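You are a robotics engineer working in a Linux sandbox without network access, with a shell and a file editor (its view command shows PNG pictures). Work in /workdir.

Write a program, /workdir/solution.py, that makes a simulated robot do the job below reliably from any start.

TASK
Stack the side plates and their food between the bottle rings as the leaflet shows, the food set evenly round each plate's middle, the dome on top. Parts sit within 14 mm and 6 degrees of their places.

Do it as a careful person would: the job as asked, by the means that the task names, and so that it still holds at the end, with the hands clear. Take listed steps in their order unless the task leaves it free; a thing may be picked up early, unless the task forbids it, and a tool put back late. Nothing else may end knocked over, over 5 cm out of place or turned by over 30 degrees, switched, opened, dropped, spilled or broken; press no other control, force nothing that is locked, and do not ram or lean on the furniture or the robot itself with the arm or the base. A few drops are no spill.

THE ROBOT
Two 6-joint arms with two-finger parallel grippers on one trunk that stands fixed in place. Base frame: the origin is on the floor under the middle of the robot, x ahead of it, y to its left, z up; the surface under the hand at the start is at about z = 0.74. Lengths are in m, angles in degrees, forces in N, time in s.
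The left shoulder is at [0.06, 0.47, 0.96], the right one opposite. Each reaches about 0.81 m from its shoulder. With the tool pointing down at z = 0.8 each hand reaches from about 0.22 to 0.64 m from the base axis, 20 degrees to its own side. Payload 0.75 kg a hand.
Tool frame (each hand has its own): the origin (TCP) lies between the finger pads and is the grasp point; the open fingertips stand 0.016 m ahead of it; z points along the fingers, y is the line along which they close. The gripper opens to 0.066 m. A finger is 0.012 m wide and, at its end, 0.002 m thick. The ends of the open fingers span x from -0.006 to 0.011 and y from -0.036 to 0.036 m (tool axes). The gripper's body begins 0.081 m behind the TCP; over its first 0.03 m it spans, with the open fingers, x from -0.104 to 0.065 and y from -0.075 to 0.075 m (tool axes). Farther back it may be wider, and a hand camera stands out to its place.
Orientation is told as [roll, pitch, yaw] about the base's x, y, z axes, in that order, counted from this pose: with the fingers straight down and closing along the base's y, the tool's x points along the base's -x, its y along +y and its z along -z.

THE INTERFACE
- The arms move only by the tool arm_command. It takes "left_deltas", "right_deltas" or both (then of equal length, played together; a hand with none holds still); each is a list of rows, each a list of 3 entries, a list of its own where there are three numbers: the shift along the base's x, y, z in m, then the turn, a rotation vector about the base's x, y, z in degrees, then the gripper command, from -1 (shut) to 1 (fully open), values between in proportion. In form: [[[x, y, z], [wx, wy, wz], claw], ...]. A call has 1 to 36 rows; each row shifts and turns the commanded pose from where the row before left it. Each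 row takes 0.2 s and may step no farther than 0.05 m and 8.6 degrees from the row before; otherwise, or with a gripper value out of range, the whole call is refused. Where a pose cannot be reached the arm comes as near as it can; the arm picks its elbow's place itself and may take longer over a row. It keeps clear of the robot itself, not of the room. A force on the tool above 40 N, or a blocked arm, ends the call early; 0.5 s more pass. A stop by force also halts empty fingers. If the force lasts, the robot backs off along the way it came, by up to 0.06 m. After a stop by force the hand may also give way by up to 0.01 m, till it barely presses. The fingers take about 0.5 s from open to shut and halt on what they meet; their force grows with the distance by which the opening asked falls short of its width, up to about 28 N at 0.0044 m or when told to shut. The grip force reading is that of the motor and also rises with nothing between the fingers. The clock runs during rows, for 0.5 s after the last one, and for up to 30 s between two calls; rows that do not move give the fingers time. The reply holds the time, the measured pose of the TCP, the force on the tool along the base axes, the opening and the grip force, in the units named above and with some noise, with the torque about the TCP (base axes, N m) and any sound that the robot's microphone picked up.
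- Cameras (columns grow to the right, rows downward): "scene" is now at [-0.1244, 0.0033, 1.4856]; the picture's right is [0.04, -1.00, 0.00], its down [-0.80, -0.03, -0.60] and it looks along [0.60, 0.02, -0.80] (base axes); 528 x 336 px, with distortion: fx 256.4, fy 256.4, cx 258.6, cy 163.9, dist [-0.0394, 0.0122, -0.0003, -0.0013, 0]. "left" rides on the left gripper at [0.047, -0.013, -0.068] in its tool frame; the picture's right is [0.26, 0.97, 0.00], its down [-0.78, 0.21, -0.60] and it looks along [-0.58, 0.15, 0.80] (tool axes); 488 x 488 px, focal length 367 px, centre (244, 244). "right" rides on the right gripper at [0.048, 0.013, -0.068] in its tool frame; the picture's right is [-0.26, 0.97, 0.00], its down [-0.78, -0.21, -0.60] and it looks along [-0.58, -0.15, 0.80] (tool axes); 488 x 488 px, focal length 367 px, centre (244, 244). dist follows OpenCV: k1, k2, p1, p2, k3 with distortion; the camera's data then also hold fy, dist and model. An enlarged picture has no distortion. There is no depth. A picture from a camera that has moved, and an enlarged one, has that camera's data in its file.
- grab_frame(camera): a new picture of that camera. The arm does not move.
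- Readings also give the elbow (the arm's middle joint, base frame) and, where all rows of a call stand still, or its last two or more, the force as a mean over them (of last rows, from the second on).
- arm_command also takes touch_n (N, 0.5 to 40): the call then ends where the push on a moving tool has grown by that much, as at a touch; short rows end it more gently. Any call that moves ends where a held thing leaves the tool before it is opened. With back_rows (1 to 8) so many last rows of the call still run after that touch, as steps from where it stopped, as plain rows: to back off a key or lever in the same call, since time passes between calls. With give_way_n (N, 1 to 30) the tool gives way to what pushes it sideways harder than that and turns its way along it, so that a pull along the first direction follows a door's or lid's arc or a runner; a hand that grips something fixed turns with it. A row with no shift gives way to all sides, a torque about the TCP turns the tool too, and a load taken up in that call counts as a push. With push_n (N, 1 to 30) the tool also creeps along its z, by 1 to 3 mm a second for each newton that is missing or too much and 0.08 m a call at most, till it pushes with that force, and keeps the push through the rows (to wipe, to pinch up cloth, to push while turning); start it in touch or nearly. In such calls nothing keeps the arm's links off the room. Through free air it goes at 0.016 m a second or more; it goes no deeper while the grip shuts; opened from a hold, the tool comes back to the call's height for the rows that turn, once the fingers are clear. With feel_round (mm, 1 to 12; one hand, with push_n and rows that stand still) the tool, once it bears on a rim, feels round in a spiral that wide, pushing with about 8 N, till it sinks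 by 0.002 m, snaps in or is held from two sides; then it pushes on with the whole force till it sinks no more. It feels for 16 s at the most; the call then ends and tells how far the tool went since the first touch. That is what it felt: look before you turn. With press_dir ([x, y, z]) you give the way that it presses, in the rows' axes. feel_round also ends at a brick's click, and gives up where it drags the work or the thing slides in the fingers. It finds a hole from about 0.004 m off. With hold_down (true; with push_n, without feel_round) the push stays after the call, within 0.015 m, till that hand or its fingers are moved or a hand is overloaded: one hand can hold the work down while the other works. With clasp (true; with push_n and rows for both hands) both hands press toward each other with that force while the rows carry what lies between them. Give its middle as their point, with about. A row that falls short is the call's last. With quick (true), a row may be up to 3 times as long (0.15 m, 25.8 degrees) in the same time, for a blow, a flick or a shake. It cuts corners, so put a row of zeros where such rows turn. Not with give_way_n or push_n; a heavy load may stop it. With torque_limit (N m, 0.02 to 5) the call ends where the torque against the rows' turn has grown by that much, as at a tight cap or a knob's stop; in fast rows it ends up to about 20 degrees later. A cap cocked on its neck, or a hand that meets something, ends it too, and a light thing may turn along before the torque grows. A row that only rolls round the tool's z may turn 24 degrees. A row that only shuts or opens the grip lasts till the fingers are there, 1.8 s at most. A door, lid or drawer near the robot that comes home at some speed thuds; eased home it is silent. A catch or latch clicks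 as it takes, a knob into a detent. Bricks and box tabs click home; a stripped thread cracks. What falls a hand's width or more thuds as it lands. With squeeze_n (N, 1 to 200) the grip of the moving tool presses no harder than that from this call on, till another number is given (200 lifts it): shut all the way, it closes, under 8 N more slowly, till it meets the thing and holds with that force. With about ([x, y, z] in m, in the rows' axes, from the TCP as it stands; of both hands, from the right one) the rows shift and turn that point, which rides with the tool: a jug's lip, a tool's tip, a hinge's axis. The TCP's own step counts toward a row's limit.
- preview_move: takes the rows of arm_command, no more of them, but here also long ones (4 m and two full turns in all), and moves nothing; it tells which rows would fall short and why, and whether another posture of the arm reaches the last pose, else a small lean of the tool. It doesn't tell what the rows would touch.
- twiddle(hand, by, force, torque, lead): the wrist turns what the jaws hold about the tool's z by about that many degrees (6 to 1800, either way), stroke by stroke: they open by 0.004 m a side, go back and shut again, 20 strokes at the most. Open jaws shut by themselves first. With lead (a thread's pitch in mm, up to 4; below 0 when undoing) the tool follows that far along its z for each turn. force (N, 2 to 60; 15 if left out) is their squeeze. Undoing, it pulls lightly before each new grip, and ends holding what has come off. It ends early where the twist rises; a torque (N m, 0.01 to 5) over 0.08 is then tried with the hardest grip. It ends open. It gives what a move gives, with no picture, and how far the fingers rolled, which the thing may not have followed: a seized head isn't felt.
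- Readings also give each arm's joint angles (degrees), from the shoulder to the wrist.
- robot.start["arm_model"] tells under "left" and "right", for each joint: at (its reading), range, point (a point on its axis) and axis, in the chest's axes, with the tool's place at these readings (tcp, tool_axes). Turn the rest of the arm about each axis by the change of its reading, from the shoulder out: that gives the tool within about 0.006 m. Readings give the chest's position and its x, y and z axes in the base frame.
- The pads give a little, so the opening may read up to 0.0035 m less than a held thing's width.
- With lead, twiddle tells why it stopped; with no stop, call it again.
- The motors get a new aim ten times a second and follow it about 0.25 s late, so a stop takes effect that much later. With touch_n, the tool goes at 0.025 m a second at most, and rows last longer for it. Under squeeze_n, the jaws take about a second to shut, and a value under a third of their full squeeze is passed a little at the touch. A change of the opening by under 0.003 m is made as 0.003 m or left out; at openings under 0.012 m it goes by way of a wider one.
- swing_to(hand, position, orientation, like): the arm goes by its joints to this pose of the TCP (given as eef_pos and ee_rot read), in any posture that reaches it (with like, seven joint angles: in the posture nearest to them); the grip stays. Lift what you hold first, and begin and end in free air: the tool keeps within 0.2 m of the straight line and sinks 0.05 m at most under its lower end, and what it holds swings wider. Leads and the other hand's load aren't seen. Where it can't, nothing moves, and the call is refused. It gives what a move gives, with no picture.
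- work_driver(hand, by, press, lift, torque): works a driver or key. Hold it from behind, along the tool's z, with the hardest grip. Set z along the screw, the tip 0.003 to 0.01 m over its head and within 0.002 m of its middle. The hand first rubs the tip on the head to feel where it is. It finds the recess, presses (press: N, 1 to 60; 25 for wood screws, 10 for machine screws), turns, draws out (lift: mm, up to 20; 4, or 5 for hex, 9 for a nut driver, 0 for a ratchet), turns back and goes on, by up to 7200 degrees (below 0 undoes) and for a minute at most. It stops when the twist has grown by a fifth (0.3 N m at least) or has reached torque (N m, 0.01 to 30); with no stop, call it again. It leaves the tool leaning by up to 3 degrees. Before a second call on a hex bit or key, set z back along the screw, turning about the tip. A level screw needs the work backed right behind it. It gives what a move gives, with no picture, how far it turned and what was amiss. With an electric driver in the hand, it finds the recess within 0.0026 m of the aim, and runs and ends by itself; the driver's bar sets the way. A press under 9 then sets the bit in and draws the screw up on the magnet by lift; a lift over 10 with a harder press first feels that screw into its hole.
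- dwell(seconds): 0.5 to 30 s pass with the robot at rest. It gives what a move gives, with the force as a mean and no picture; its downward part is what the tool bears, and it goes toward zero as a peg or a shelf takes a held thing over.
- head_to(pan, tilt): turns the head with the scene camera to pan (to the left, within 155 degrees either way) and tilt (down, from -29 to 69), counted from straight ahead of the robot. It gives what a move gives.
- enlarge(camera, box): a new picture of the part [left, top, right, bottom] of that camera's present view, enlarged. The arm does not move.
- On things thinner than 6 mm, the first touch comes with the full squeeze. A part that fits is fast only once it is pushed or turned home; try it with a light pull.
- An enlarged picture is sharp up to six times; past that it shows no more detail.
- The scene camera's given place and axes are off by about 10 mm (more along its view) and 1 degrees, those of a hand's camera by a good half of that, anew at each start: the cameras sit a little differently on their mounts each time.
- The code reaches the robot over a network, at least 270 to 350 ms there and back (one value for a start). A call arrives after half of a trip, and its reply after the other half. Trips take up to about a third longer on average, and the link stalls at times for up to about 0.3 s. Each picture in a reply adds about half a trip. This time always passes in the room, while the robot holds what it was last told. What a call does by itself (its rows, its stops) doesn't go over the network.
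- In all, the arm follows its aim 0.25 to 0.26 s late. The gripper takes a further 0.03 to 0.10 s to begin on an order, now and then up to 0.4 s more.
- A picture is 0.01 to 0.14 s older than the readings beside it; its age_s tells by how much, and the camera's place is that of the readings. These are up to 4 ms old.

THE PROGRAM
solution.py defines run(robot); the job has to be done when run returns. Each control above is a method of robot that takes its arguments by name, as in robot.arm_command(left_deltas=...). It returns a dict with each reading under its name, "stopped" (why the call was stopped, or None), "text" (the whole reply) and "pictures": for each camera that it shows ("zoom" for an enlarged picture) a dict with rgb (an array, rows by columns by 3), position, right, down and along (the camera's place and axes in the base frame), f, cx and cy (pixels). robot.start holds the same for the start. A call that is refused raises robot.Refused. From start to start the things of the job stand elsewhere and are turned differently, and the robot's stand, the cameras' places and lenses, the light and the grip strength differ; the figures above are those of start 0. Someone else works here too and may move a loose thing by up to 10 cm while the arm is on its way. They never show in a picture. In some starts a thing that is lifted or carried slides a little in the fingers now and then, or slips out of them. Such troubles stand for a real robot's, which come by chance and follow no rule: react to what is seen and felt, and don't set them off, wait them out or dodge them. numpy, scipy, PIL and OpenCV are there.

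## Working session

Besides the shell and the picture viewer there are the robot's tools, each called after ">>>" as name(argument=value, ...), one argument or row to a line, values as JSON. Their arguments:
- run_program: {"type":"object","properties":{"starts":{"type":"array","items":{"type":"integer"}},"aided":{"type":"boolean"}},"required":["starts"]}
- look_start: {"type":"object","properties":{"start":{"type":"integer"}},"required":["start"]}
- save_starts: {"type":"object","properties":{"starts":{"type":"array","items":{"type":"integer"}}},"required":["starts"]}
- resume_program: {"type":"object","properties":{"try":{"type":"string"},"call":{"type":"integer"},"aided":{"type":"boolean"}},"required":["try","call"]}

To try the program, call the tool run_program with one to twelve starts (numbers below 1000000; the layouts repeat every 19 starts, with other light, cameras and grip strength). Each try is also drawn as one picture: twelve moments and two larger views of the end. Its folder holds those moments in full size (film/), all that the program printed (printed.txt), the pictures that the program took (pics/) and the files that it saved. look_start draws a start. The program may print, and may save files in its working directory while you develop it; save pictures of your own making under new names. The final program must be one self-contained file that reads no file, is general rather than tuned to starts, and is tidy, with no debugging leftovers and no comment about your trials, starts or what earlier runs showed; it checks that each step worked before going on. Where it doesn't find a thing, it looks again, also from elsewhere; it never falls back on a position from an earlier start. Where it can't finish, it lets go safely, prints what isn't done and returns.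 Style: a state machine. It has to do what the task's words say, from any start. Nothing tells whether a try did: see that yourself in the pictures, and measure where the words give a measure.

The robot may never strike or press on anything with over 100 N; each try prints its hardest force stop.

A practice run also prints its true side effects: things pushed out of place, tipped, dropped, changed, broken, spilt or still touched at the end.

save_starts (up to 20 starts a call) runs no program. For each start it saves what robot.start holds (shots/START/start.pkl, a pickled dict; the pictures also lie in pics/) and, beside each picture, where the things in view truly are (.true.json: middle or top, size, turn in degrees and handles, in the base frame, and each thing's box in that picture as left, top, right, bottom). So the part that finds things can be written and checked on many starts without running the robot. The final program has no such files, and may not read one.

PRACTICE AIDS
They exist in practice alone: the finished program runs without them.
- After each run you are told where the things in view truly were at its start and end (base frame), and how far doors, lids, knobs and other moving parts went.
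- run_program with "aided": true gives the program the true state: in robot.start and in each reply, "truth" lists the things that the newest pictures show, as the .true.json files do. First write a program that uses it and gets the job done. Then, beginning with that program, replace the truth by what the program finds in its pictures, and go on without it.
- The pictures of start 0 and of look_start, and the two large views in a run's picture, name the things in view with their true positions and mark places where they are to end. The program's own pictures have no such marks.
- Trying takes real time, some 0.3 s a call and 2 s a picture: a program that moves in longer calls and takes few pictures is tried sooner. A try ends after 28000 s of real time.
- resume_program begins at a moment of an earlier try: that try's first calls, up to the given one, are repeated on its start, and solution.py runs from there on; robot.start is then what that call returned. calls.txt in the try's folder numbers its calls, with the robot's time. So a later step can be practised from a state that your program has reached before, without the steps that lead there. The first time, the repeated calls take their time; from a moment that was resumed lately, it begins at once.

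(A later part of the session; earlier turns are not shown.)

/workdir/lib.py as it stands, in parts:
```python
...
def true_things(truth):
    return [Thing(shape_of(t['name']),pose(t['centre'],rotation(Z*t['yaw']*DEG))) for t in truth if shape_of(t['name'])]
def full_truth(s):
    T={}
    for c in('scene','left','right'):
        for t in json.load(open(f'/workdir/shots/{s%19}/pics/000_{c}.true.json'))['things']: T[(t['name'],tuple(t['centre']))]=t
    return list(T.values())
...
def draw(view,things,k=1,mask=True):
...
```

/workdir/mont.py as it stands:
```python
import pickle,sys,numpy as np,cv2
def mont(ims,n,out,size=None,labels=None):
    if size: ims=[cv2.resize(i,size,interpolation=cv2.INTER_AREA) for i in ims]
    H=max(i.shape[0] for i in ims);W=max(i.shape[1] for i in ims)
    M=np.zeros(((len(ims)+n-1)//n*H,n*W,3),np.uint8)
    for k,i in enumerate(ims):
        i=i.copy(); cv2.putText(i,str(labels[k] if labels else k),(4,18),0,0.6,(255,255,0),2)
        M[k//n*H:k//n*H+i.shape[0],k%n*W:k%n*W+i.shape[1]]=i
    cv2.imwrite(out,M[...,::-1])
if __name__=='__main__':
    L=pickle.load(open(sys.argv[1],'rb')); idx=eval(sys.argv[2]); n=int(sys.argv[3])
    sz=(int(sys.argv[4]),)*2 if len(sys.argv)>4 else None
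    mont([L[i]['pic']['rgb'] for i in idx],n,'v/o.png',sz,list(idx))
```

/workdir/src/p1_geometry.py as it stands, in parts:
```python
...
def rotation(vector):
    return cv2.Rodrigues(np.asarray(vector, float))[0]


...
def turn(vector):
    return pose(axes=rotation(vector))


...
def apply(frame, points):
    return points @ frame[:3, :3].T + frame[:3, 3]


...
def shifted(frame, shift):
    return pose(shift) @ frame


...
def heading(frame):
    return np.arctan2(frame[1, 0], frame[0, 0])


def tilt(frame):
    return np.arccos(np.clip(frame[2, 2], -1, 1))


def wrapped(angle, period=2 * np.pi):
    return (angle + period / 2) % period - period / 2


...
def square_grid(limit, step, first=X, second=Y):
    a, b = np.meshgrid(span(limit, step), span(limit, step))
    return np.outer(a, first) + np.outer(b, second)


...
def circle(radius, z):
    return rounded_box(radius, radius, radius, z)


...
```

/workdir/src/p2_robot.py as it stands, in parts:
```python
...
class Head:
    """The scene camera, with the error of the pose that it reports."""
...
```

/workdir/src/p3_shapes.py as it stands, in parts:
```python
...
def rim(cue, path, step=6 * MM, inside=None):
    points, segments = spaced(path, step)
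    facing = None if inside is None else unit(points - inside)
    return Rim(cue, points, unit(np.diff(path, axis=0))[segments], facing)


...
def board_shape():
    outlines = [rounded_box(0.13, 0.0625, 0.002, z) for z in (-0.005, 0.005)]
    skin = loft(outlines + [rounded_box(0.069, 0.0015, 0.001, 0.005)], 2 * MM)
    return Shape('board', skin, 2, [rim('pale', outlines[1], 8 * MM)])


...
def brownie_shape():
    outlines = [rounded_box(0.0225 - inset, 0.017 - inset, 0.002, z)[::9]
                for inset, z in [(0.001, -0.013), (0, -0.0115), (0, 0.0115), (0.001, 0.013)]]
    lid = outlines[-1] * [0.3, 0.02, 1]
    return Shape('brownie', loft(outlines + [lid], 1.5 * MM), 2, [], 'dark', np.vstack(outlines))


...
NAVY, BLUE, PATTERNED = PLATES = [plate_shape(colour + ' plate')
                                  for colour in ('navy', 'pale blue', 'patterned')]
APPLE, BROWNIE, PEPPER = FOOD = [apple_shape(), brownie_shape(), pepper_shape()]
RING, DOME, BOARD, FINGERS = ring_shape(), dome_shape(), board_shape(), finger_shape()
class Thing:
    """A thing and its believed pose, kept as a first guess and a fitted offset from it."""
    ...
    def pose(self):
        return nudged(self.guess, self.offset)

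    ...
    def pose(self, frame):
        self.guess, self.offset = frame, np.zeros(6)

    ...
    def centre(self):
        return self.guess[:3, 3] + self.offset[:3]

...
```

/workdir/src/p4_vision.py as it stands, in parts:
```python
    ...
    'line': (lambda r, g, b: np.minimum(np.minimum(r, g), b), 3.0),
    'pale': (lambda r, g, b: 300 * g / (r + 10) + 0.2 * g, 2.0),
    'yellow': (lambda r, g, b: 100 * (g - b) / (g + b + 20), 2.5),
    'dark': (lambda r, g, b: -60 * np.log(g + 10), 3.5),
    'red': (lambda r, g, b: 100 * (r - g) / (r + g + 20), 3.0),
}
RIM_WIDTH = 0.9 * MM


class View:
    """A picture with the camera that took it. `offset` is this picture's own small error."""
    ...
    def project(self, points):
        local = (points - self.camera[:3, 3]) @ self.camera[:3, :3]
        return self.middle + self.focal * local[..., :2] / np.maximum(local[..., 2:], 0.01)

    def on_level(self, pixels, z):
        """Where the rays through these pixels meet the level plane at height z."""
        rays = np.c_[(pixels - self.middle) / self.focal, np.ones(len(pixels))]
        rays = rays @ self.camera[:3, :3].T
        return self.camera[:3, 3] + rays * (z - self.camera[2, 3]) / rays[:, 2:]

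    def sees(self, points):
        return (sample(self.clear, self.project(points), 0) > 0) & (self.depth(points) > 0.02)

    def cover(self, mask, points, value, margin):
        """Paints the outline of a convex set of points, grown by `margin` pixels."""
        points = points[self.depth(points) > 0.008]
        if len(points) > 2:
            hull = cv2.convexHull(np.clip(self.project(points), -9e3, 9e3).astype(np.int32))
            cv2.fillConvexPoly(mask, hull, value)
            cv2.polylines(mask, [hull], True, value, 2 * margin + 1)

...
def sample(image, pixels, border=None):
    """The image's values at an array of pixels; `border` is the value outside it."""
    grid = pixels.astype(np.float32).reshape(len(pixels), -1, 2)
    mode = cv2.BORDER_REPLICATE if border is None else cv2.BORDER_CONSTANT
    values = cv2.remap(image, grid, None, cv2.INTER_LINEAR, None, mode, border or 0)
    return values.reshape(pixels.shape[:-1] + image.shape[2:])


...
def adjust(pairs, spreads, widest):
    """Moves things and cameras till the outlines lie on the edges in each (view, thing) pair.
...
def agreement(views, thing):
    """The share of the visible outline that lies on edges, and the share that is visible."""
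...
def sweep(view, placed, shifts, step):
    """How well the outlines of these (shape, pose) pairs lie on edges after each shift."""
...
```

View /workdir/v/o.png

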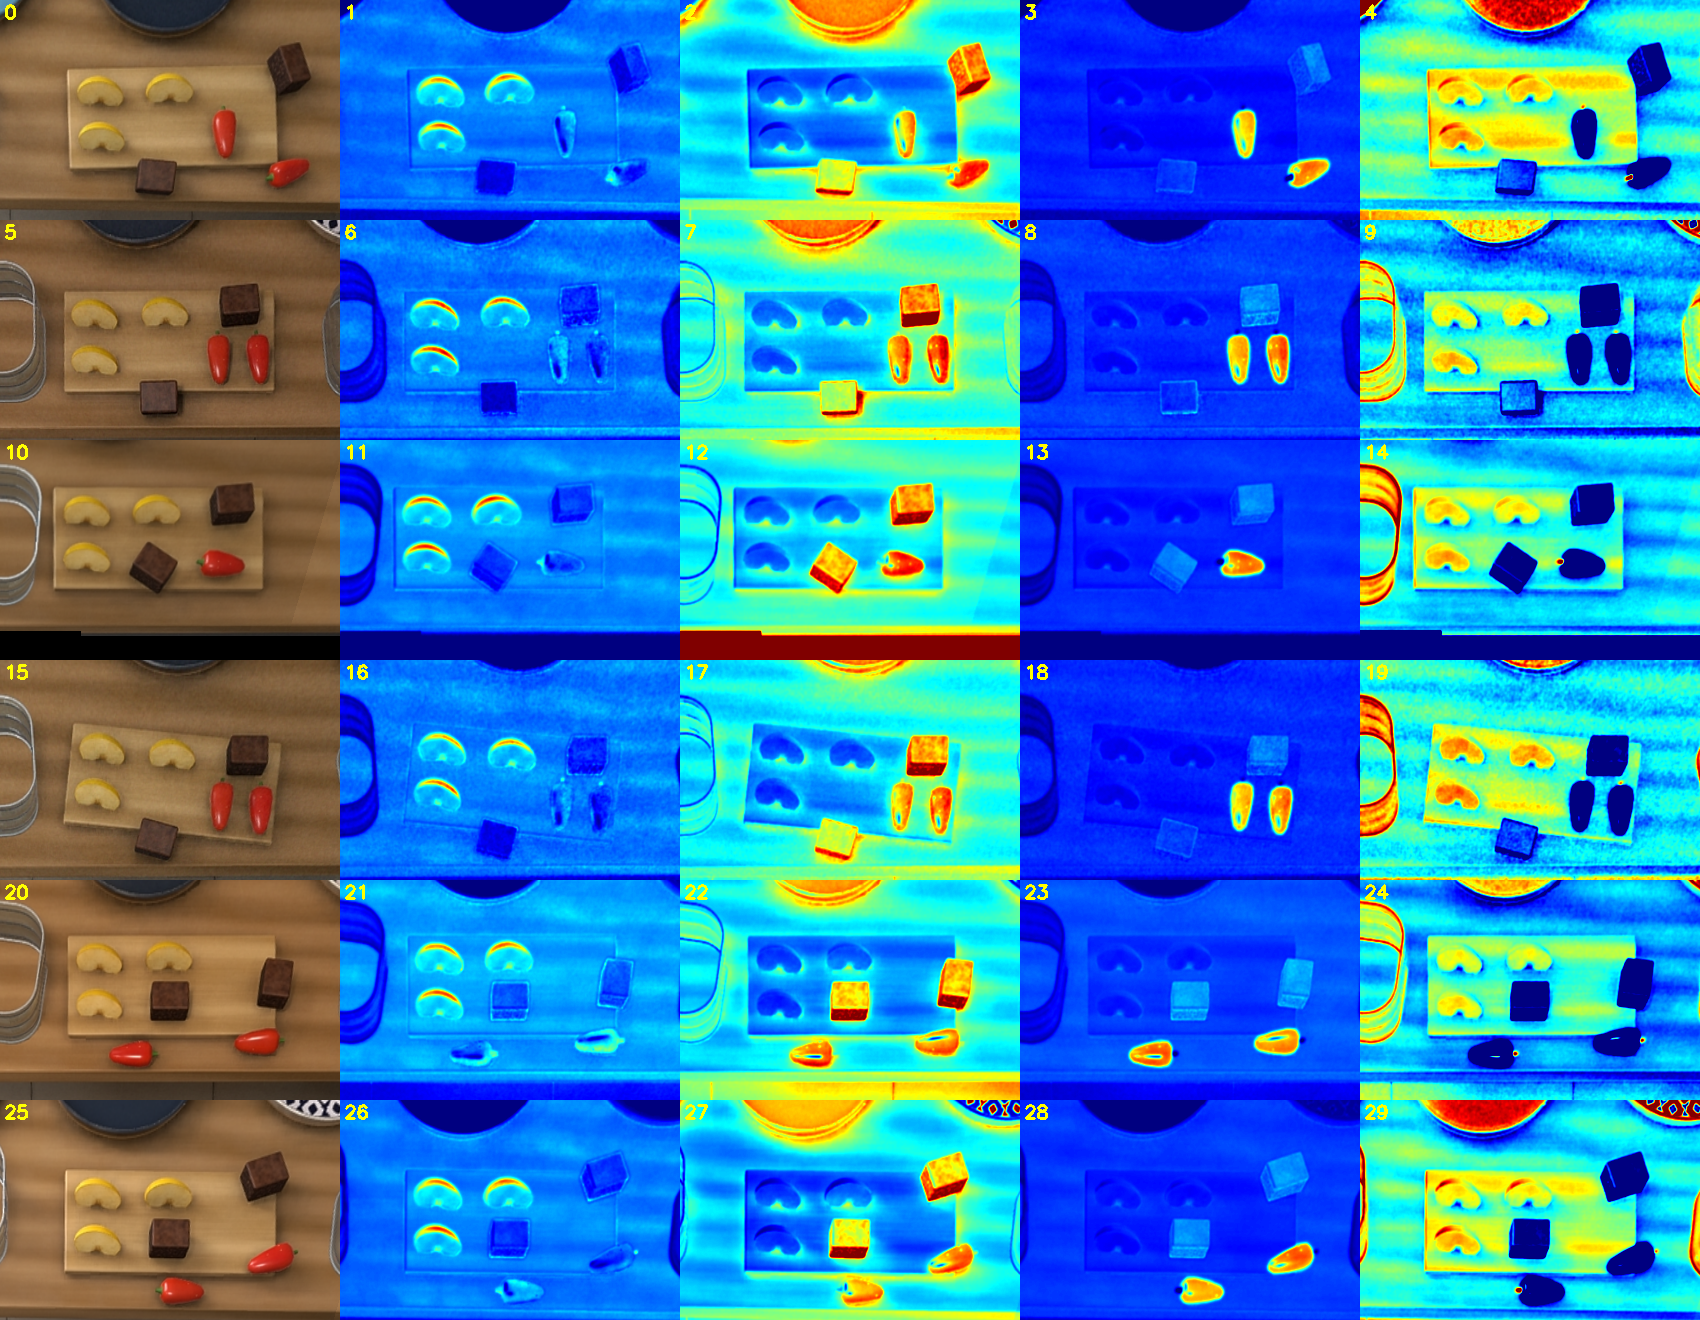

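```bash
cd /workdir && python3 - <<'E'
s=open('src/p4_vision.py').read()
s=s.replace("""    'pale': (lambda r, g, b: 300 * g / (r + 10) + 0.2 * g, 2.0),
""","")
s=s.replace("""    'red': (lambda r, g, b: 100 * (r - g) / (r + g + 20), 3.0),
""","""    'red': (lambda r, g, b: 100 * (r - g) / (r + g + 20), 3.0),
    'brown': (lambda r, g, b: 200 * (r - g) / (r + g + 20) - 100 * (g - b) / (g + b + 20)
              - 30 * np.log(g + 10), 4.0),
    'light': (lambda r, g, b: 60 * np.log(g + 10), 1.5),
    'warm': (lambda r, g, b: 100 * (r - b) / (r + b + 20), 3.0),
""")
open('src/p4_vision.py','w').write(s)
s=open('src/p3_shapes.py').read()
s=s.replace("rim('pale', outlines[1], 8 * MM)","rim('light', outlines[1], 8 * MM)").replace("2, [], 'dark', np.vstack","2, [], 'brown', np.vstack")
open('src/p3_shapes.py','w').write(s)
E
cat > src/p5_survey.py <<'E'


# ---------------------------------------------------------------- finding things

CELL = 2 * MM
MAP_CORNER = np.array([0.0, -1.1])
MAP_SHAPE = (560, 1100)
WALL = 2.0
SURE = {APPLE: 0.42, BOARD: 0.45}
LEVEL = np.r_[0.03, 0.03, 0.3 * MM, 0.1 * DEG, 0.1 * DEG, 20 * DEG]
LOOSE = np.r_[0.03, 0.03, 4 * MM, 15 * DEG, 15 * DEG, 20 * DEG]


class Ground:
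    """A map of how high the table and whatever stands on it reach."""

    def __init__(self, heights):
        self.grown = {0: heights}

    @staticmethod
    def cells(points):
        index = ((points[..., :2] - MAP_CORNER) / CELL).astype(int)
        return index[..., 0].clip(0, MAP_SHAPE[0] - 1), index[..., 1].clip(0, MAP_SHAPE[1] - 1)

    def bearing(self, things):
        heights = self.grown[0].copy()
        for thing in things:
            skin = thing.skin()
            np.maximum.at(heights, self.cells(skin), skin[:, 2])
        return Ground(cv2.morphologyEx(heights, cv2.MORPH_CLOSE, np.ones((2, 2), np.uint8)))

    def height(self, points, margin=0):
        """The greatest height within `margin` of each point."""
        cells = round(margin / CELL)
        if cells not in self.grown:
            disc = cv2.getStructuringElement(cv2.MORPH_ELLIPSE, (2 * cells + 1,) * 2)
            self.grown[cells] = cv2.dilate(self.grown[0], disc)
        return self.grown[cells][self.cells(points)]

    def gap(self, points, margin):
        return (points[..., 2] - self.height(points, margin)).min(-1)

    def supports(self, shape, frame):
        """The heights on which a level thing might lie here, the likeliest first."""
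        under = self.height(apply(frame, shape.skin[::7]))
        heights = []
        for z in np.percentile(under, [50, 20, 80], method='nearest'):
            if z < WALL and all(abs(z - other) > 3 * MM for other in heights):
                heights.append(z)
        return heights or [TABLE_Z]


def top_view(pictures, head, cell=1.25 * MM):
    """Joins pictures of the scene camera into one that looks straight down from its place."""
    position = np.asarray(pictures[0]['position'])
    near, far, side = 0.14, 1.1, 1.05
    size = round((far - near) / cell), round(2 * side / cell)
    view = View({'rgb': np.zeros(size + (3,)), 'f': (position[2] - TABLE_Z) / cell,
                 'cx': (side - position[1]) / cell, 'cy': (far - position[0]) / cell,
                 'position': position, 'right': -Y, 'down': -X, 'along': -Z}, head)
    pixels = np.indices(size)[::-1].reshape(2, -1).T
    table = view.on_level(pixels, TABLE_Z).reshape(size + (3,))
    view.clear[:] = 0
    for picture in pictures:
        part = View(picture, head)
        pixels = part.project(table)
        seen = ((pixels > 1) & (pixels < np.array(part.clear.shape[::-1]) - 2)).all(-1)
        view.rgb[seen] = sample(part.rgb, pixels)[seen]
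        view.clear[seen] = 1
    view.rgb[view.clear == 0] = np.median(view.rgb[view.clear > 0], axis=0)
    return view


def table_colour(view, cue):
    """The value of a cue on the bare table, taken from the region in front of the robot."""
    pixels = view.project(square_grid(0.2, 0.01, X, 2 * Y) + [0.52, 0, TABLE_Z])
    return np.median(sample(view.cue(cue), pixels))


def map_table(view, things):
    """The fixed ground, and where it is bare table. Unknown shapes and surroundings are walls."""
    warmth = cv2.GaussianBlur(view.cue('warm'), (0, 0), 2)
    wood, grey = table_colour(view, 'warm'), np.percentile(warmth[view.clear > 0], 15)
    bare = ((warmth > grey + 0.4 * (wood - grey)) & (view.clear > 0)).astype(np.uint8)
    for thing in things:
        view.cover(bare, thing.skin()[::5], 1, 10)
    places = np.dstack([*(np.indices(MAP_SHAPE) + 0.5) * CELL + MAP_CORNER[:, None, None],
                        np.full(MAP_SHAPE, TABLE_Z)])
    bare = cv2.morphologyEx(sample(bare, view.project(places), 0), cv2.MORPH_OPEN, np.ones((9, 9)))
    _, labels, stats, _ = cv2.connectedComponentsWithStats(bare)
    bare = (labels == 1 + stats[1:, cv2.CC_STAT_AREA].argmax()).astype(np.uint8)
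    top = cv2.fillConvexPoly(np.zeros_like(bare), cv2.convexHull(cv2.findNonZero(bare)), 1)
    standing = cv2.morphologyEx(top & ~bare, cv2.MORPH_OPEN, np.ones((35, 35)))
    front = np.flatnonzero(top.mean(1) > 0.5 * top.mean(1).max())[0] + 25
    room = top.copy()
    room[:front] = top[front:front + 100].max(0)
    heights = np.where((room > 0) & (standing == 0), TABLE_Z, WALL).astype(np.float32)
    return Ground(heights), cv2.distanceTransform(top & ~standing, cv2.DIST_L2, 5) * CELL


def turns_of(shape, step):
    if not shape.symmetry:
        return [0.0]
    period = 2 * np.pi / shape.symmetry
    return np.linspace(0, period, round(period / step), endpoint=False)


def fitted(shape, frame, views, spread, widest=5 * MM):
    thing = Thing(shape, frame)
    adjust([(view, thing) for view in views], {thing: spread}, widest)
    thing.pose = thing.pose
    thing.score, thing.visible = agreement(views, thing)
    return thing


def is_sure(thing):
    return thing.score > SURE.get(thing.shape, 0.55) and thing.visible > 0.2


def level_pose(shape, place, yaw, support):
    return pose([place[0], place[1], support + shape.rest], rotation(yaw * Z))


def best_rest(shape, frame, views, ground):
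    """The best fit near this pose: lying level if that does about as well as lying askew."""
    level = max((fitted(shape, level_pose(shape, frame[:3, 3], heading(frame), z), views, LEVEL)
                 for z in ground.supports(shape, frame)), key=lambda thing: thing.score)
    best = level
    leans = [0 * X] + [20 * DEG * axis for axis in (X, -X, Y, -Y)] * (shape in FOOD)
    for lean in leans:
        start = level.pose @ turn(lean)
        sunk = ground.gap(apply(start, shape.skin[::3]), 0) if lean.any() else 0
        thing = fitted(shape, shifted(start, -Z * np.clip(sunk, -0.015, 0.015)), views, LOOSE)
        resting = abs(ground.gap(thing.skin()[::3], 0)) < 7 * MM
        if resting and thing.score > max(best.score, level.score + 0.07):
            best = thing
    return best


def locate(shape, frame, views, ground, reach):
    """Searches within `reach` of a pose and at every turn, first in views[0], then in all."""
    step = 2 * MM if shape in FOOD else 3 * MM
    shifts = square_grid(reach, step)
    support = ground.supports(shape, frame)[0]
    guesses = []
    for yaw in turns_of(shape, 12 * DEG if shape in FOOD else 6 * DEG):
        start = level_pose(shape, frame[:3, 3], heading(frame) + yaw, support)
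        scores = sweep(views[0], [(shape, start)], shifts, 1.5 * step)
        guesses.append((scores.max(), shifted(start, shifts[scores.argmax()])))
    guesses.sort(key=lambda guess: -guess[0])
    fits = [best_rest(shape, start, views, ground) for _, start in guesses[:3]]
    return max(fits + [fitted(shape, frame, views, LOOSE)] * int(tilt(frame) > 8 * DEG),
               key=lambda thing: thing.score)


def plate_kind(view, frame):
    """Tells the plates apart by the colour of the outer part of their floor."""
    floor = np.vstack([circle(radius, -0.004) for radius in (0.066, 0.072, 0.078)])
    floor = apply(frame, floor)
    red, green, blue = sample(view.rgb, view.project(floor[view.sees(floor)])).T
    dim, middle, bright = np.percentile(green, [15, 50, 85])
    if np.median((blue - red) / (blue + red)) > 0.17 and middle > 75:
        return BLUE
    return PATTERNED if bright > 1.8 * dim + 10 else NAVY


def find_outlines(view, shape, ground, known, support=TABLE_Z):
    """Plates, rings, domes or boards anywhere on the table, other than the known ones."""
    places = square_grid(0.9, 6 * MM) + 0.5 * X
    places = places[(places[:, 0] > 0.2) & (places[:, 0] < 0.9)]
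    places = places[ground.height(places) < WALL]
    yaws = turns_of(shape, 7.5 * DEG)
    scores = np.array([sweep(view, [(shape, level_pose(shape, 0 * X, yaw, support))], places, 5 * MM)
                       for yaw in yaws])
    found = []
    for thing in known:
        scores[:, np.linalg.norm(places[:, :2] - thing.centre[:2], axis=1) < 0.05] = -1
    for _ in range(7):
        which, where = np.unravel_index(scores.argmax(), scores.shape)
        if scores[which, where] < 0.2:
            break
        start = level_pose(shape, places[where], yaws[which], support)
        thing = fitted(shape, start, [view], LOOSE, 4 * MM)
        scores[:, np.linalg.norm(places - places[where], axis=1) < 0.05] = -1
        if is_sure(thing):
            if shape in PLATES:
                thing.shape = plate_kind(view, thing.pose)
            found.append(thing)
    return found


def food_mask(view, shape):
    yellow, red, brown = (cv2.GaussianBlur(view.cue(cue), (0, 0), 0.8) - table_colour(view, cue)
                          for cue in ('yellow', 'red', 'brown'))
    mask = {APPLE: (yellow > 18) & (red < 12), PEPPER: red > 28,
            BROWNIE: (brown > 30) & (red > 0) & (red < 22)}[shape]
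    mask = (mask & (view.clear > 0)).astype(np.uint8)
    return cv2.morphologyEx(mask, cv2.MORPH_OPEN, np.ones((5, 5) if shape is BROWNIE else (2, 2)))


def find_food(view, shape, ground, known):
    """Pieces of one food anywhere on the table or the stack, other than the known ones."""
    mask, found = food_mask(view, shape), []
    for thing in known:
        view.cover(mask, thing.skin()[::5], 0, 3)
    for _ in range(9):
        count, labels, stats, centres = cv2.connectedComponentsWithStats(mask)
        if count < 2 or stats[1:, cv2.CC_STAT_AREA].max() < (25 if shape is APPLE else 150):
            break
        blob = 1 + stats[1:, cv2.CC_STAT_AREA].argmax()
        heights = np.arange(TABLE_Z + 0.2, TABLE_Z, -2 * MM)
        ray = np.vstack([view.on_level(centres[[blob]], z) for z in heights])
        under = ground.height(ray)
        place = ray[np.argmax((ray[:, 2] < under + 0.016) & (under < WALL) | (heights < 0.755))]
        thing = None
        if ground.height(place) < WALL:
            reach = min(0.05, 0.012 + stats[blob, 2:4].max() * 0.4 * MM)
            thing = locate(shape, pose(place), [view], ground, reach)
        before = mask.sum()
        if thing and is_sure(thing):
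            view.cover(mask, thing.skin()[::5], 0, 3)
        if before - mask.sum() > 15:
            found.append(thing)
        else:
            mask[labels == blob] = 0
    return found
E
cat > t_surv.py <<'E'
from lib import *
SS=[0,4,11,20,21,22,24,25,26,27,28,29]
def err(t,T):
    c=[u for u in T if u.shape is t.shape]
    if not c: return None
    u=min(c,key=lambda u:np.linalg.norm(u.centre-t.centre)); return (t.centre-u.centre)*1000,(wrapped(heading(t.pose)-heading(u.pose),2*np.pi/t.shape.symmetry)/DEG if t.shape.symmetry else 0)
def survey(s,verbose=True):
    L=pickle.load(open(f'runs/007_start{s}/log.pkl','rb')); head=Head(); t0=time.time()
    v=top_view([L[i]['pic'] for i in(0,1,3,2)],head); T=true_things(full_truth(s))
    flat=Ground(np.full(MAP_SHAPE,TABLE_Z,np.float32)); things=[]
    for sh in(NAVY,RING,DOME,BOARD):
        f=find_outlines(v,sh,flat,[]); things+=f
    if verbose: print(s,'%.1fs'%(time.time()-t0),[(t.shape.name[:5],round(float(t.score),2)) for t in things])
    return L,head,v,things,T,flat
if __name__=='__main__':
  ims=[]
  for s in SS[int(sys.argv[1])::2]:
    L,head,v,things,T,flat=survey(s)
    ims.append(draw(v,things)[150:700])
  mont(ims,2,f'v/o{sys.argv[1]}.png',(1000,327))
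E
(python3 t_surv.py 0 > /tmp/a.txt &  python3 t_surv.py 1 > /tmp/p.txt; wait); cat /tmp/a.txt /tmp/p.txt
```

```text
0 10.5s [('pale ', 0.95), ('navy ', 0.87), ('patte', 0.74), ('bottl', 0.9), ('bottl', 0.93), ('dome', 0.85), ('dome', 0.65), ('board', 0.85), ('board', 0.47), ('board', 0.59), ('board', 0.53), ('board', 0.58), ('board', 0.45), ('board', 0.5)]
11 10.2s [('pale ', 0.95), ('navy ', 0.86), ('patte', 0.72), ('bottl', 0.94), ('bottl', 0.93), ('dome', 0.78), ('dome', 0.67), ('dome', 0.65), ('board', 0.82), ('board', 0.62), ('board', 0.54), ('board', 0.48), ('board', 0.49), ('board', 0.49), ('board', 0.57)]
21 11.0s [('pale ', 0.95), ('navy ', 0.88), ('patte', 0.78), ('bottl', 0.93), ('dome', 0.83), ('board', 0.81), ('board', 0.48), ('board', 0.54), ('board', 0.58), ('board', 0.57), ('board', 0.5), ('board', 0.48)]
24 9.8s [('pale ', 0.95), ('navy ', 0.89), ('patte', 0.83), ('bottl', 0.93), ('dome', 0.83), ('dome', 0.67), ('board', 0.87), ('board', 0.66), ('board', 0.5), ('board', 0.51), ('board', 0.47), ('board', 0.46), ('board', 0.59)]
26 10.4s [('pale ', 0.94), ('navy ', 0.87), ('patte', 0.8), ('dome', 0.85), ('board', 0.57), ('board', 0.51), ('board', 0.49), ('board', 0.55), ('board', 0.48), ('board', 0.51)]
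28 10.5s [('pale ', 0.95), ('navy ', 0.9), ('patte', 0.86), ('bottl', 0.94), ('bottl', 0.61), ('dome', 0.85), ('dome', 0.68), ('dome', 0.61), ('board', 0.53), ('board', 0.69), ('board', 0.58), ('board', 0.49), ('board', 0.5), ('board', 0.59), ('board', 0.48)]
4 9.9s [('pale ', 0.95), ('navy ', 0.86), ('patte', 0.81), ('bottl', 0.93), ('bottl', 0.93), ('dome', 0.69), ('dome', 0.82), ('board', 0.79), ('board', 0.59), ('board', 0.5), ('board', 0.5), ('board', 0.47), ('board', 0.48), ('board', 0.5)]
20 10.4s [('pale ', 0.94), ('navy ', 0.86), ('patte', 0.78), ('bottl', 0.93), ('dome', 0.84), ('dome', 0.68), ('board', 0.47), ('board', 0.48), ('board', 0.51), ('board', 0.51), ('board', 0.45), ('board', 0.52)]
22 11.5s [('pale ', 0.95), ('navy ', 0.9), ('patte', 0.84), ('bottl', 0.92), ('bottl', 0.93), ('dome', 0.65), ('dome', 0.85), ('dome', 0.68), ('board', 0.78), ('board', 0.55), ('board', 0.5), ('board', 0.52), ('board', 0.51), ('board', 0.59), ('board', 0.46)]
25 9.5s [('pale ', 0.95), ('navy ', 0.85), ('patte', 0.78), ('bottl', 0.87), ('dome', 0.83), ('dome', 0.64), ('board', 0.51), ('board', 0.5), ('board', 0.46), ('board', 0.48), ('board', 0.45), ('board', 0.48)]
27 10.1s [('pale ', 0.96), ('navy ', 0.9), ('patte', 0.84), ('bottl', 0.92), ('bottl', 0.92), ('dome', 0.86), ('dome', 0.68), ('dome', 0.69), ('board', 0.82), ('board', 0.57), ('board', 0.51), ('board', 0.54), ('board', 0.47), ('board', 0.57), ('board', 0.51)]
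29 10.4s [('pale ', 0.94), ('navy ', 0.83), ('patte', 0.74), ('bottl', 0.91), ('bottl', 0.9), ('dome', 0.79), ('dome', 0.65), ('dome', 0.61), ('board', 0.83), ('board', 0.58), ('board', 0.51), ('board', 0.53), ('board', 0.49), ('board', 0.46), ('board', 0.48)]
```

```bash
cd /workdir; ls; wc -l src/*; cat src/p1_geometry.py src/p2_robot.py
```

```text
calfit.py
calreg.py
e1.py
e2.py
e3.py
e4.py
e5.py
explib.py
fing.py
grip.py
kin0.py
leaf.py
lib.py
mk.sh
mont.py
montage.py
ov.py
pics
runs
servo.py
shots
solution.py
src
start0
t_cal4.py
t_col.py
t_shape0.py
t_shape1.py
t_shape2.py
t_shape3.py
t_surv.py
trk.py
v
  124 src/p1_geometry.py
  151 src/p2_robot.py
  132 src/p3_shapes.py
  239 src/p4_vision.py
  226 src/p5_survey.py
  872 total
"""Builds the leaflet's plate stack: plates, food, bottle rings and the dome.

Things are found by fitting their outlines to the pictures. The same fit calibrates the
cameras and the soft arms. A state machine then moves one part at a time, looking before
each grasp and each release, and checking afterwards where the part has come to rest.
Lengths are in metres, angles in radians, and a pose is a 4 x 4 matrix in the base frame.
"""
import itertools
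from dataclasses import dataclass, field

import cv2
import numpy as np
from scipy.ndimage import gaussian_filter1d
from scipy.spatial.transform import Rotation

MM = 1e-3
DEG = np.pi / 180
TABLE_Z = 0.74
X, Y, Z = np.eye(3)
DOWN = np.diag([-1.0, 1.0, -1.0])


# ---------------------------------------------------------------- geometry

def rotation(vector):
    return cv2.Rodrigues(np.asarray(vector, float))[0]


def pose(position=(0, 0, 0), axes=np.eye(3)):
    matrix = np.eye(4)
    matrix[:3, :3] = axes
    matrix[:3, 3] = position
    return matrix


def turn(vector):
    return pose(axes=rotation(vector))


def inverse(frame):
    return np.linalg.inv(frame)


def apply(frame, points):
    return points @ frame[:3, :3].T + frame[:3, 3]


def nudged(frame, twist):
    """The frame shifted by twist[:3] and turned about its own origin by twist[3:]."""
    return pose(frame[:3, 3] + twist[:3], rotation(twist[3:]) @ frame[:3, :3])


def shifted(frame, shift):
    return pose(shift) @ frame


def twist_between(start, end):
    spin = Rotation.from_matrix(end[:3, :3] @ start[:3, :3].T).as_rotvec()
    return np.r_[end[:3, 3] - start[:3, 3], spin]


def twist_about(point, axes=np.eye(3)):
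    """Maps a twist about a point, in the given axes, to one about the base frame's origin."""
    matrix = np.kron(np.eye(2), axes)
    matrix[:3, 3:] = np.cross(point, axes.T).T
    return matrix


def heading(frame):
    return np.arctan2(frame[1, 0], frame[0, 0])


def tilt(frame):
    return np.arccos(np.clip(frame[2, 2], -1, 1))


def wrapped(angle, period=2 * np.pi):
    return (angle + period / 2) % period - period / 2


def unit(vectors):
    return vectors / (np.linalg.norm(vectors, axis=-1, keepdims=True) + 1e-12)


def span(limit, step):
    count = int(limit / step + 1e-6)
    return np.arange(-count, count + 1) * step


def square_grid(limit, step, first=X, second=Y):
    a, b = np.meshgrid(span(limit, step), span(limit, step))
    return np.outer(a, first) + np.outer(b, second)


def spaced(path, step):
    """Evenly spaced points on a polyline, and the index of the segment that each lies on."""
    run = np.r_[0, np.cumsum(np.linalg.norm(np.diff(path, axis=0), axis=1))]
    at = np.arange(step / 2, run[-1], step)
    points = np.column_stack([np.interp(at, run, axis) for axis in path.T])
    return points, np.searchsorted(run, at) - 1


def rounded_box(half_x, half_y, corner, z):
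    """A closed level outline, anticlockwise from above; a circle if all three sizes agree."""
    quarters = []
    for index, (sx, sy) in enumerate([(1, 1), (-1, 1), (-1, -1), (1, -1)]):
        angle = (index + np.linspace(0, 1, 46)) * np.pi / 2
        quarters.append(np.c_[sx * (half_x - corner) + corner * np.cos(angle),
                              sy * (half_y - corner) + corner * np.sin(angle), np.full(46, z)])
    return np.vstack(quarters + [quarters[0][:1]])


def circle(radius, z):
    return rounded_box(radius, radius, radius, z)


def loft(outlines, step):
    """Points on the skin that joins successive outlines with equally many corners."""
    points = []
    for lower, upper in zip(outlines[:-1], outlines[1:]):
        count = int(np.linalg.norm(upper - lower, axis=1).max() / step) + 2
        points += [spaced(lower + share * (upper - lower), step)[0]
                   for share in np.linspace(0, 1, count)]
    return np.vstack(points)


# ---------------------------------------------------------------- the robot's model

UPPER_ARM = np.array([0.0596, 0.0, 0.3])
FOREARM = 0.3
WRIST_TO_TCP = 0.1997
FULL_OPENING = 0.066
JOINT_LOW = np.array([-170, -100, 20, -170, 8, -172]) * DEG
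JOINT_HIGH = np.array([170, 67, 165, 170, 122, 172]) * DEG
JOINT_PLAY = np.array([0.35, 0.7, 0.45, 0.15, 0.2, 0.4]) * DEG


def slab(z, x_from, x_to, y_from, y_to):
    corners = [(x_from, y_from), (x_to, y_from), (x_to, y_to), (x_from, y_to), (x_from, y_from)]
    return np.array([(x, y, z) for x, y in corners]) * MM


FINGERTIP = [slab(16, -4, 9, 0, 2.5), slab(0, -9, 12.5, 0, 8), slab(-20, -15, 17, 0, 17)]
FINGER_ROOT = [FINGERTIP[-1], slab(-52, -27, 32, 0, 29), slab(-75, -27, 32, 0, 29)]
GRIPPER_BODY = [[slab(-75, -24, 32, -75, 75), slab(-105, -24, 32, -75, 75)],
                [slab(-68, 44, 66, -28, 28), slab(-100, 30, 66, -28, 28)],
                [slab(-95, -104, -20, -28, 28), slab(-148, -104, -20, -28, 28)],
                [slab(-105, -40, 40, -45, 45), slab(-235, -40, 40, -45, 45)]]


def both_fingers(points, opening):
    outward = points + Y * opening / 2
    return [outward, outward * [1, -1, 1]]


class Head:
    """The scene camera, with the error of the pose that it reports."""

    SPREAD = np.r_[[8 * MM] * 3, [0.8 * DEG] * 3]

    def __init__(self):
        self.offset = np.zeros(6)

    def camera(self, view):
        return nudged(view.told, self.offset)

    def jacobian(self, view):
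        return twist_about(view.told[:3, 3])


class Arm:
    """One arm: its kinematics, and the errors between its readings and where it truly is."""

    JOINTS, GIVE, BASE, MOUNT = slice(0, 6), slice(6, 12), slice(12, 18), slice(18, 24)
    SPREAD = np.r_[[1.5 * DEG] * 6, np.array([0.01, 0.1, 0.2, 0.5, 0.3, 0.01]) * DEG,
                   [4 * MM] * 3, [0.5 * DEG] * 3, 5 * MM, 4 * MM, 7 * MM, [0.6 * DEG] * 3]

    def __init__(self, name, side):
        self.name = name
        self.side = side
        self.shoulder = np.array([0.06, 0.47 * side, 0.96])
        self.offset = np.zeros(24)
        self.joints = None
        self.opening = FULL_OPENING
        self.grip = FULL_OPENING
        self.aim = None
        self.sag = np.zeros(6)

    def chain(self, joints):
        """Points on the joints' axes, those axes, and the tool's pose, as the robot reckons."""
        frame, points, axes = pose(self.shoulder), [], []
        links = [0 * Z, UPPER_ARM, FOREARM * Z, 0 * Z, 0 * Z, WRIST_TO_TCP * Z]
        for angle, axis, link in zip(joints, [Z, Y, Y, Z, Y, Z], links):
            points.append(frame[:3, 3])
            axes.append(frame[:3, :3] @ axis)
            frame = frame @ turn(angle * axis) @ pose(link)
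        return np.array(points), np.array(axes), frame

    def reading(self, joints):
        return self.chain(joints)[2]

    def solve(self, tools):
        """Joint angles for one or many tool poses as the robot reckons; NaN out of reach."""
        wrist = tools[..., :3, 3] - WRIST_TO_TCP * tools[..., :3, 2] - self.shoulder
        pan = np.arctan2(wrist[..., 1], wrist[..., 0])
        upper, crook = np.linalg.norm(UPPER_ARM), np.arctan2(UPPER_ARM[0], UPPER_ARM[2])
        cosine = ((wrist ** 2).sum(-1) - upper ** 2 - FOREARM ** 2) / (2 * upper * FOREARM)
        bend = np.arccos(np.where(np.abs(cosine) < 1, cosine, np.nan))
        lift = (np.arctan2(np.hypot(wrist[..., 0], wrist[..., 1]), wrist[..., 2])
                - np.arctan2(FOREARM * np.sin(bend), upper + FOREARM * np.cos(bend)))
        slope = lift + bend
        ahead = np.stack([np.sin(slope) * np.cos(pan), np.sin(slope) * np.sin(pan),
                          np.cos(slope)], -1)
        aside = np.stack([-np.sin(pan), np.cos(pan), 0 * pan], -1)
        hand = np.stack([np.cross(aside, ahead), aside, ahead], -2) @ tools[..., :3, :3]
        return np.stack([pan, lift - crook, bend + crook,
                         np.arctan2(hand[..., 1, 2], hand[..., 0, 2]),
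                         np.arccos(np.clip(hand[..., 2, 2], -1, 1)),
                         np.arctan2(hand[..., 2, 1], -hand[..., 2, 0])], -1)

    def weight_torques(self, joints):
        points, axes, tool = self.chain(joints)
        masses = [(8.0, (points[1] + points[2]) / 2, 1), (9.0, (points[2] + points[3]) / 2, 2),
                  (9.0, apply(tool, np.array([-0.015, 0, -0.11])), 5)]
        return sum((np.cross(centre - points, -weight * Z) * axes).sum(1) * (np.arange(6) <= last)
                   for weight, centre, last in masses)

    def joint_errors(self, joints):
        return self.offset[self.JOINTS] + self.offset[self.GIVE] * self.weight_torques(joints)

    def base_error(self):
        return nudged(pose(self.shoulder), self.offset[self.BASE]) @ pose(-self.shoulder)

    def tool_at(self, joints):
        """Where the tool truly is at these joint readings."""
        return self.base_error() @ self.reading(joints + self.joint_errors(joints))

    @property
    def tool(self):
        return self.tool_at(self.joints)

    def rough_joints(self, tools):
        return self.solve(inverse(self.base_error()) @ tools) - self.offset[self.JOINTS]

    def joints_for(self, tool):
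        """The joint readings at which the tool truly has this pose."""
        joints = self.rough_joints(tool)
        return joints - self.offset[self.GIVE] * self.weight_torques(np.nan_to_num(joints))

    def camera(self, view):
        """The hand camera's true pose; in the tool's frame for a view without joint angles."""
        mounted = nudged(view.told, self.offset[self.MOUNT])
        return mounted if view.joints is None else self.tool_at(view.joints) @ mounted

    def jacobian(self, view):
        columns, tool = np.zeros((6, 24)), np.eye(4)
        if view.joints is not None:
            points, axes, tool = self.chain(view.joints + self.joint_errors(view.joints))
            screws = np.c_[np.cross(points, axes), axes].T
            columns[:, self.JOINTS] = screws
            columns[:, self.GIVE] = screws * self.weight_torques(view.joints)
            columns[:, self.BASE] = twist_about(self.shoulder)
        columns[:, self.MOUNT] = twist_about(apply(tool, view.told[:3, 3]), tool[:3, :3])
        return columns

    def blocks(self):
        """Convex sets of points that together enclose the arm as it stands."""
        parts = [np.vstack(part) for part in GRIPPER_BODY]
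        parts += both_fingers(np.vstack(FINGERTIP + FINGER_ROOT[:2]), self.opening)
        parts += both_fingers(np.vstack(FINGER_ROOT[1:]), self.opening)
        tool = self.tool
        shoulder, elbow, wrist = self.chain(self.joints)[0][1:4]
        cube = np.array(list(itertools.product([-0.04, 0.04], repeat=3)))
        links = [np.vstack([a + cube, b + cube]) for a, b in [(shoulder, elbow), (elbow, wrist)]]
        return [apply(tool, part) for part in parts] + links
```

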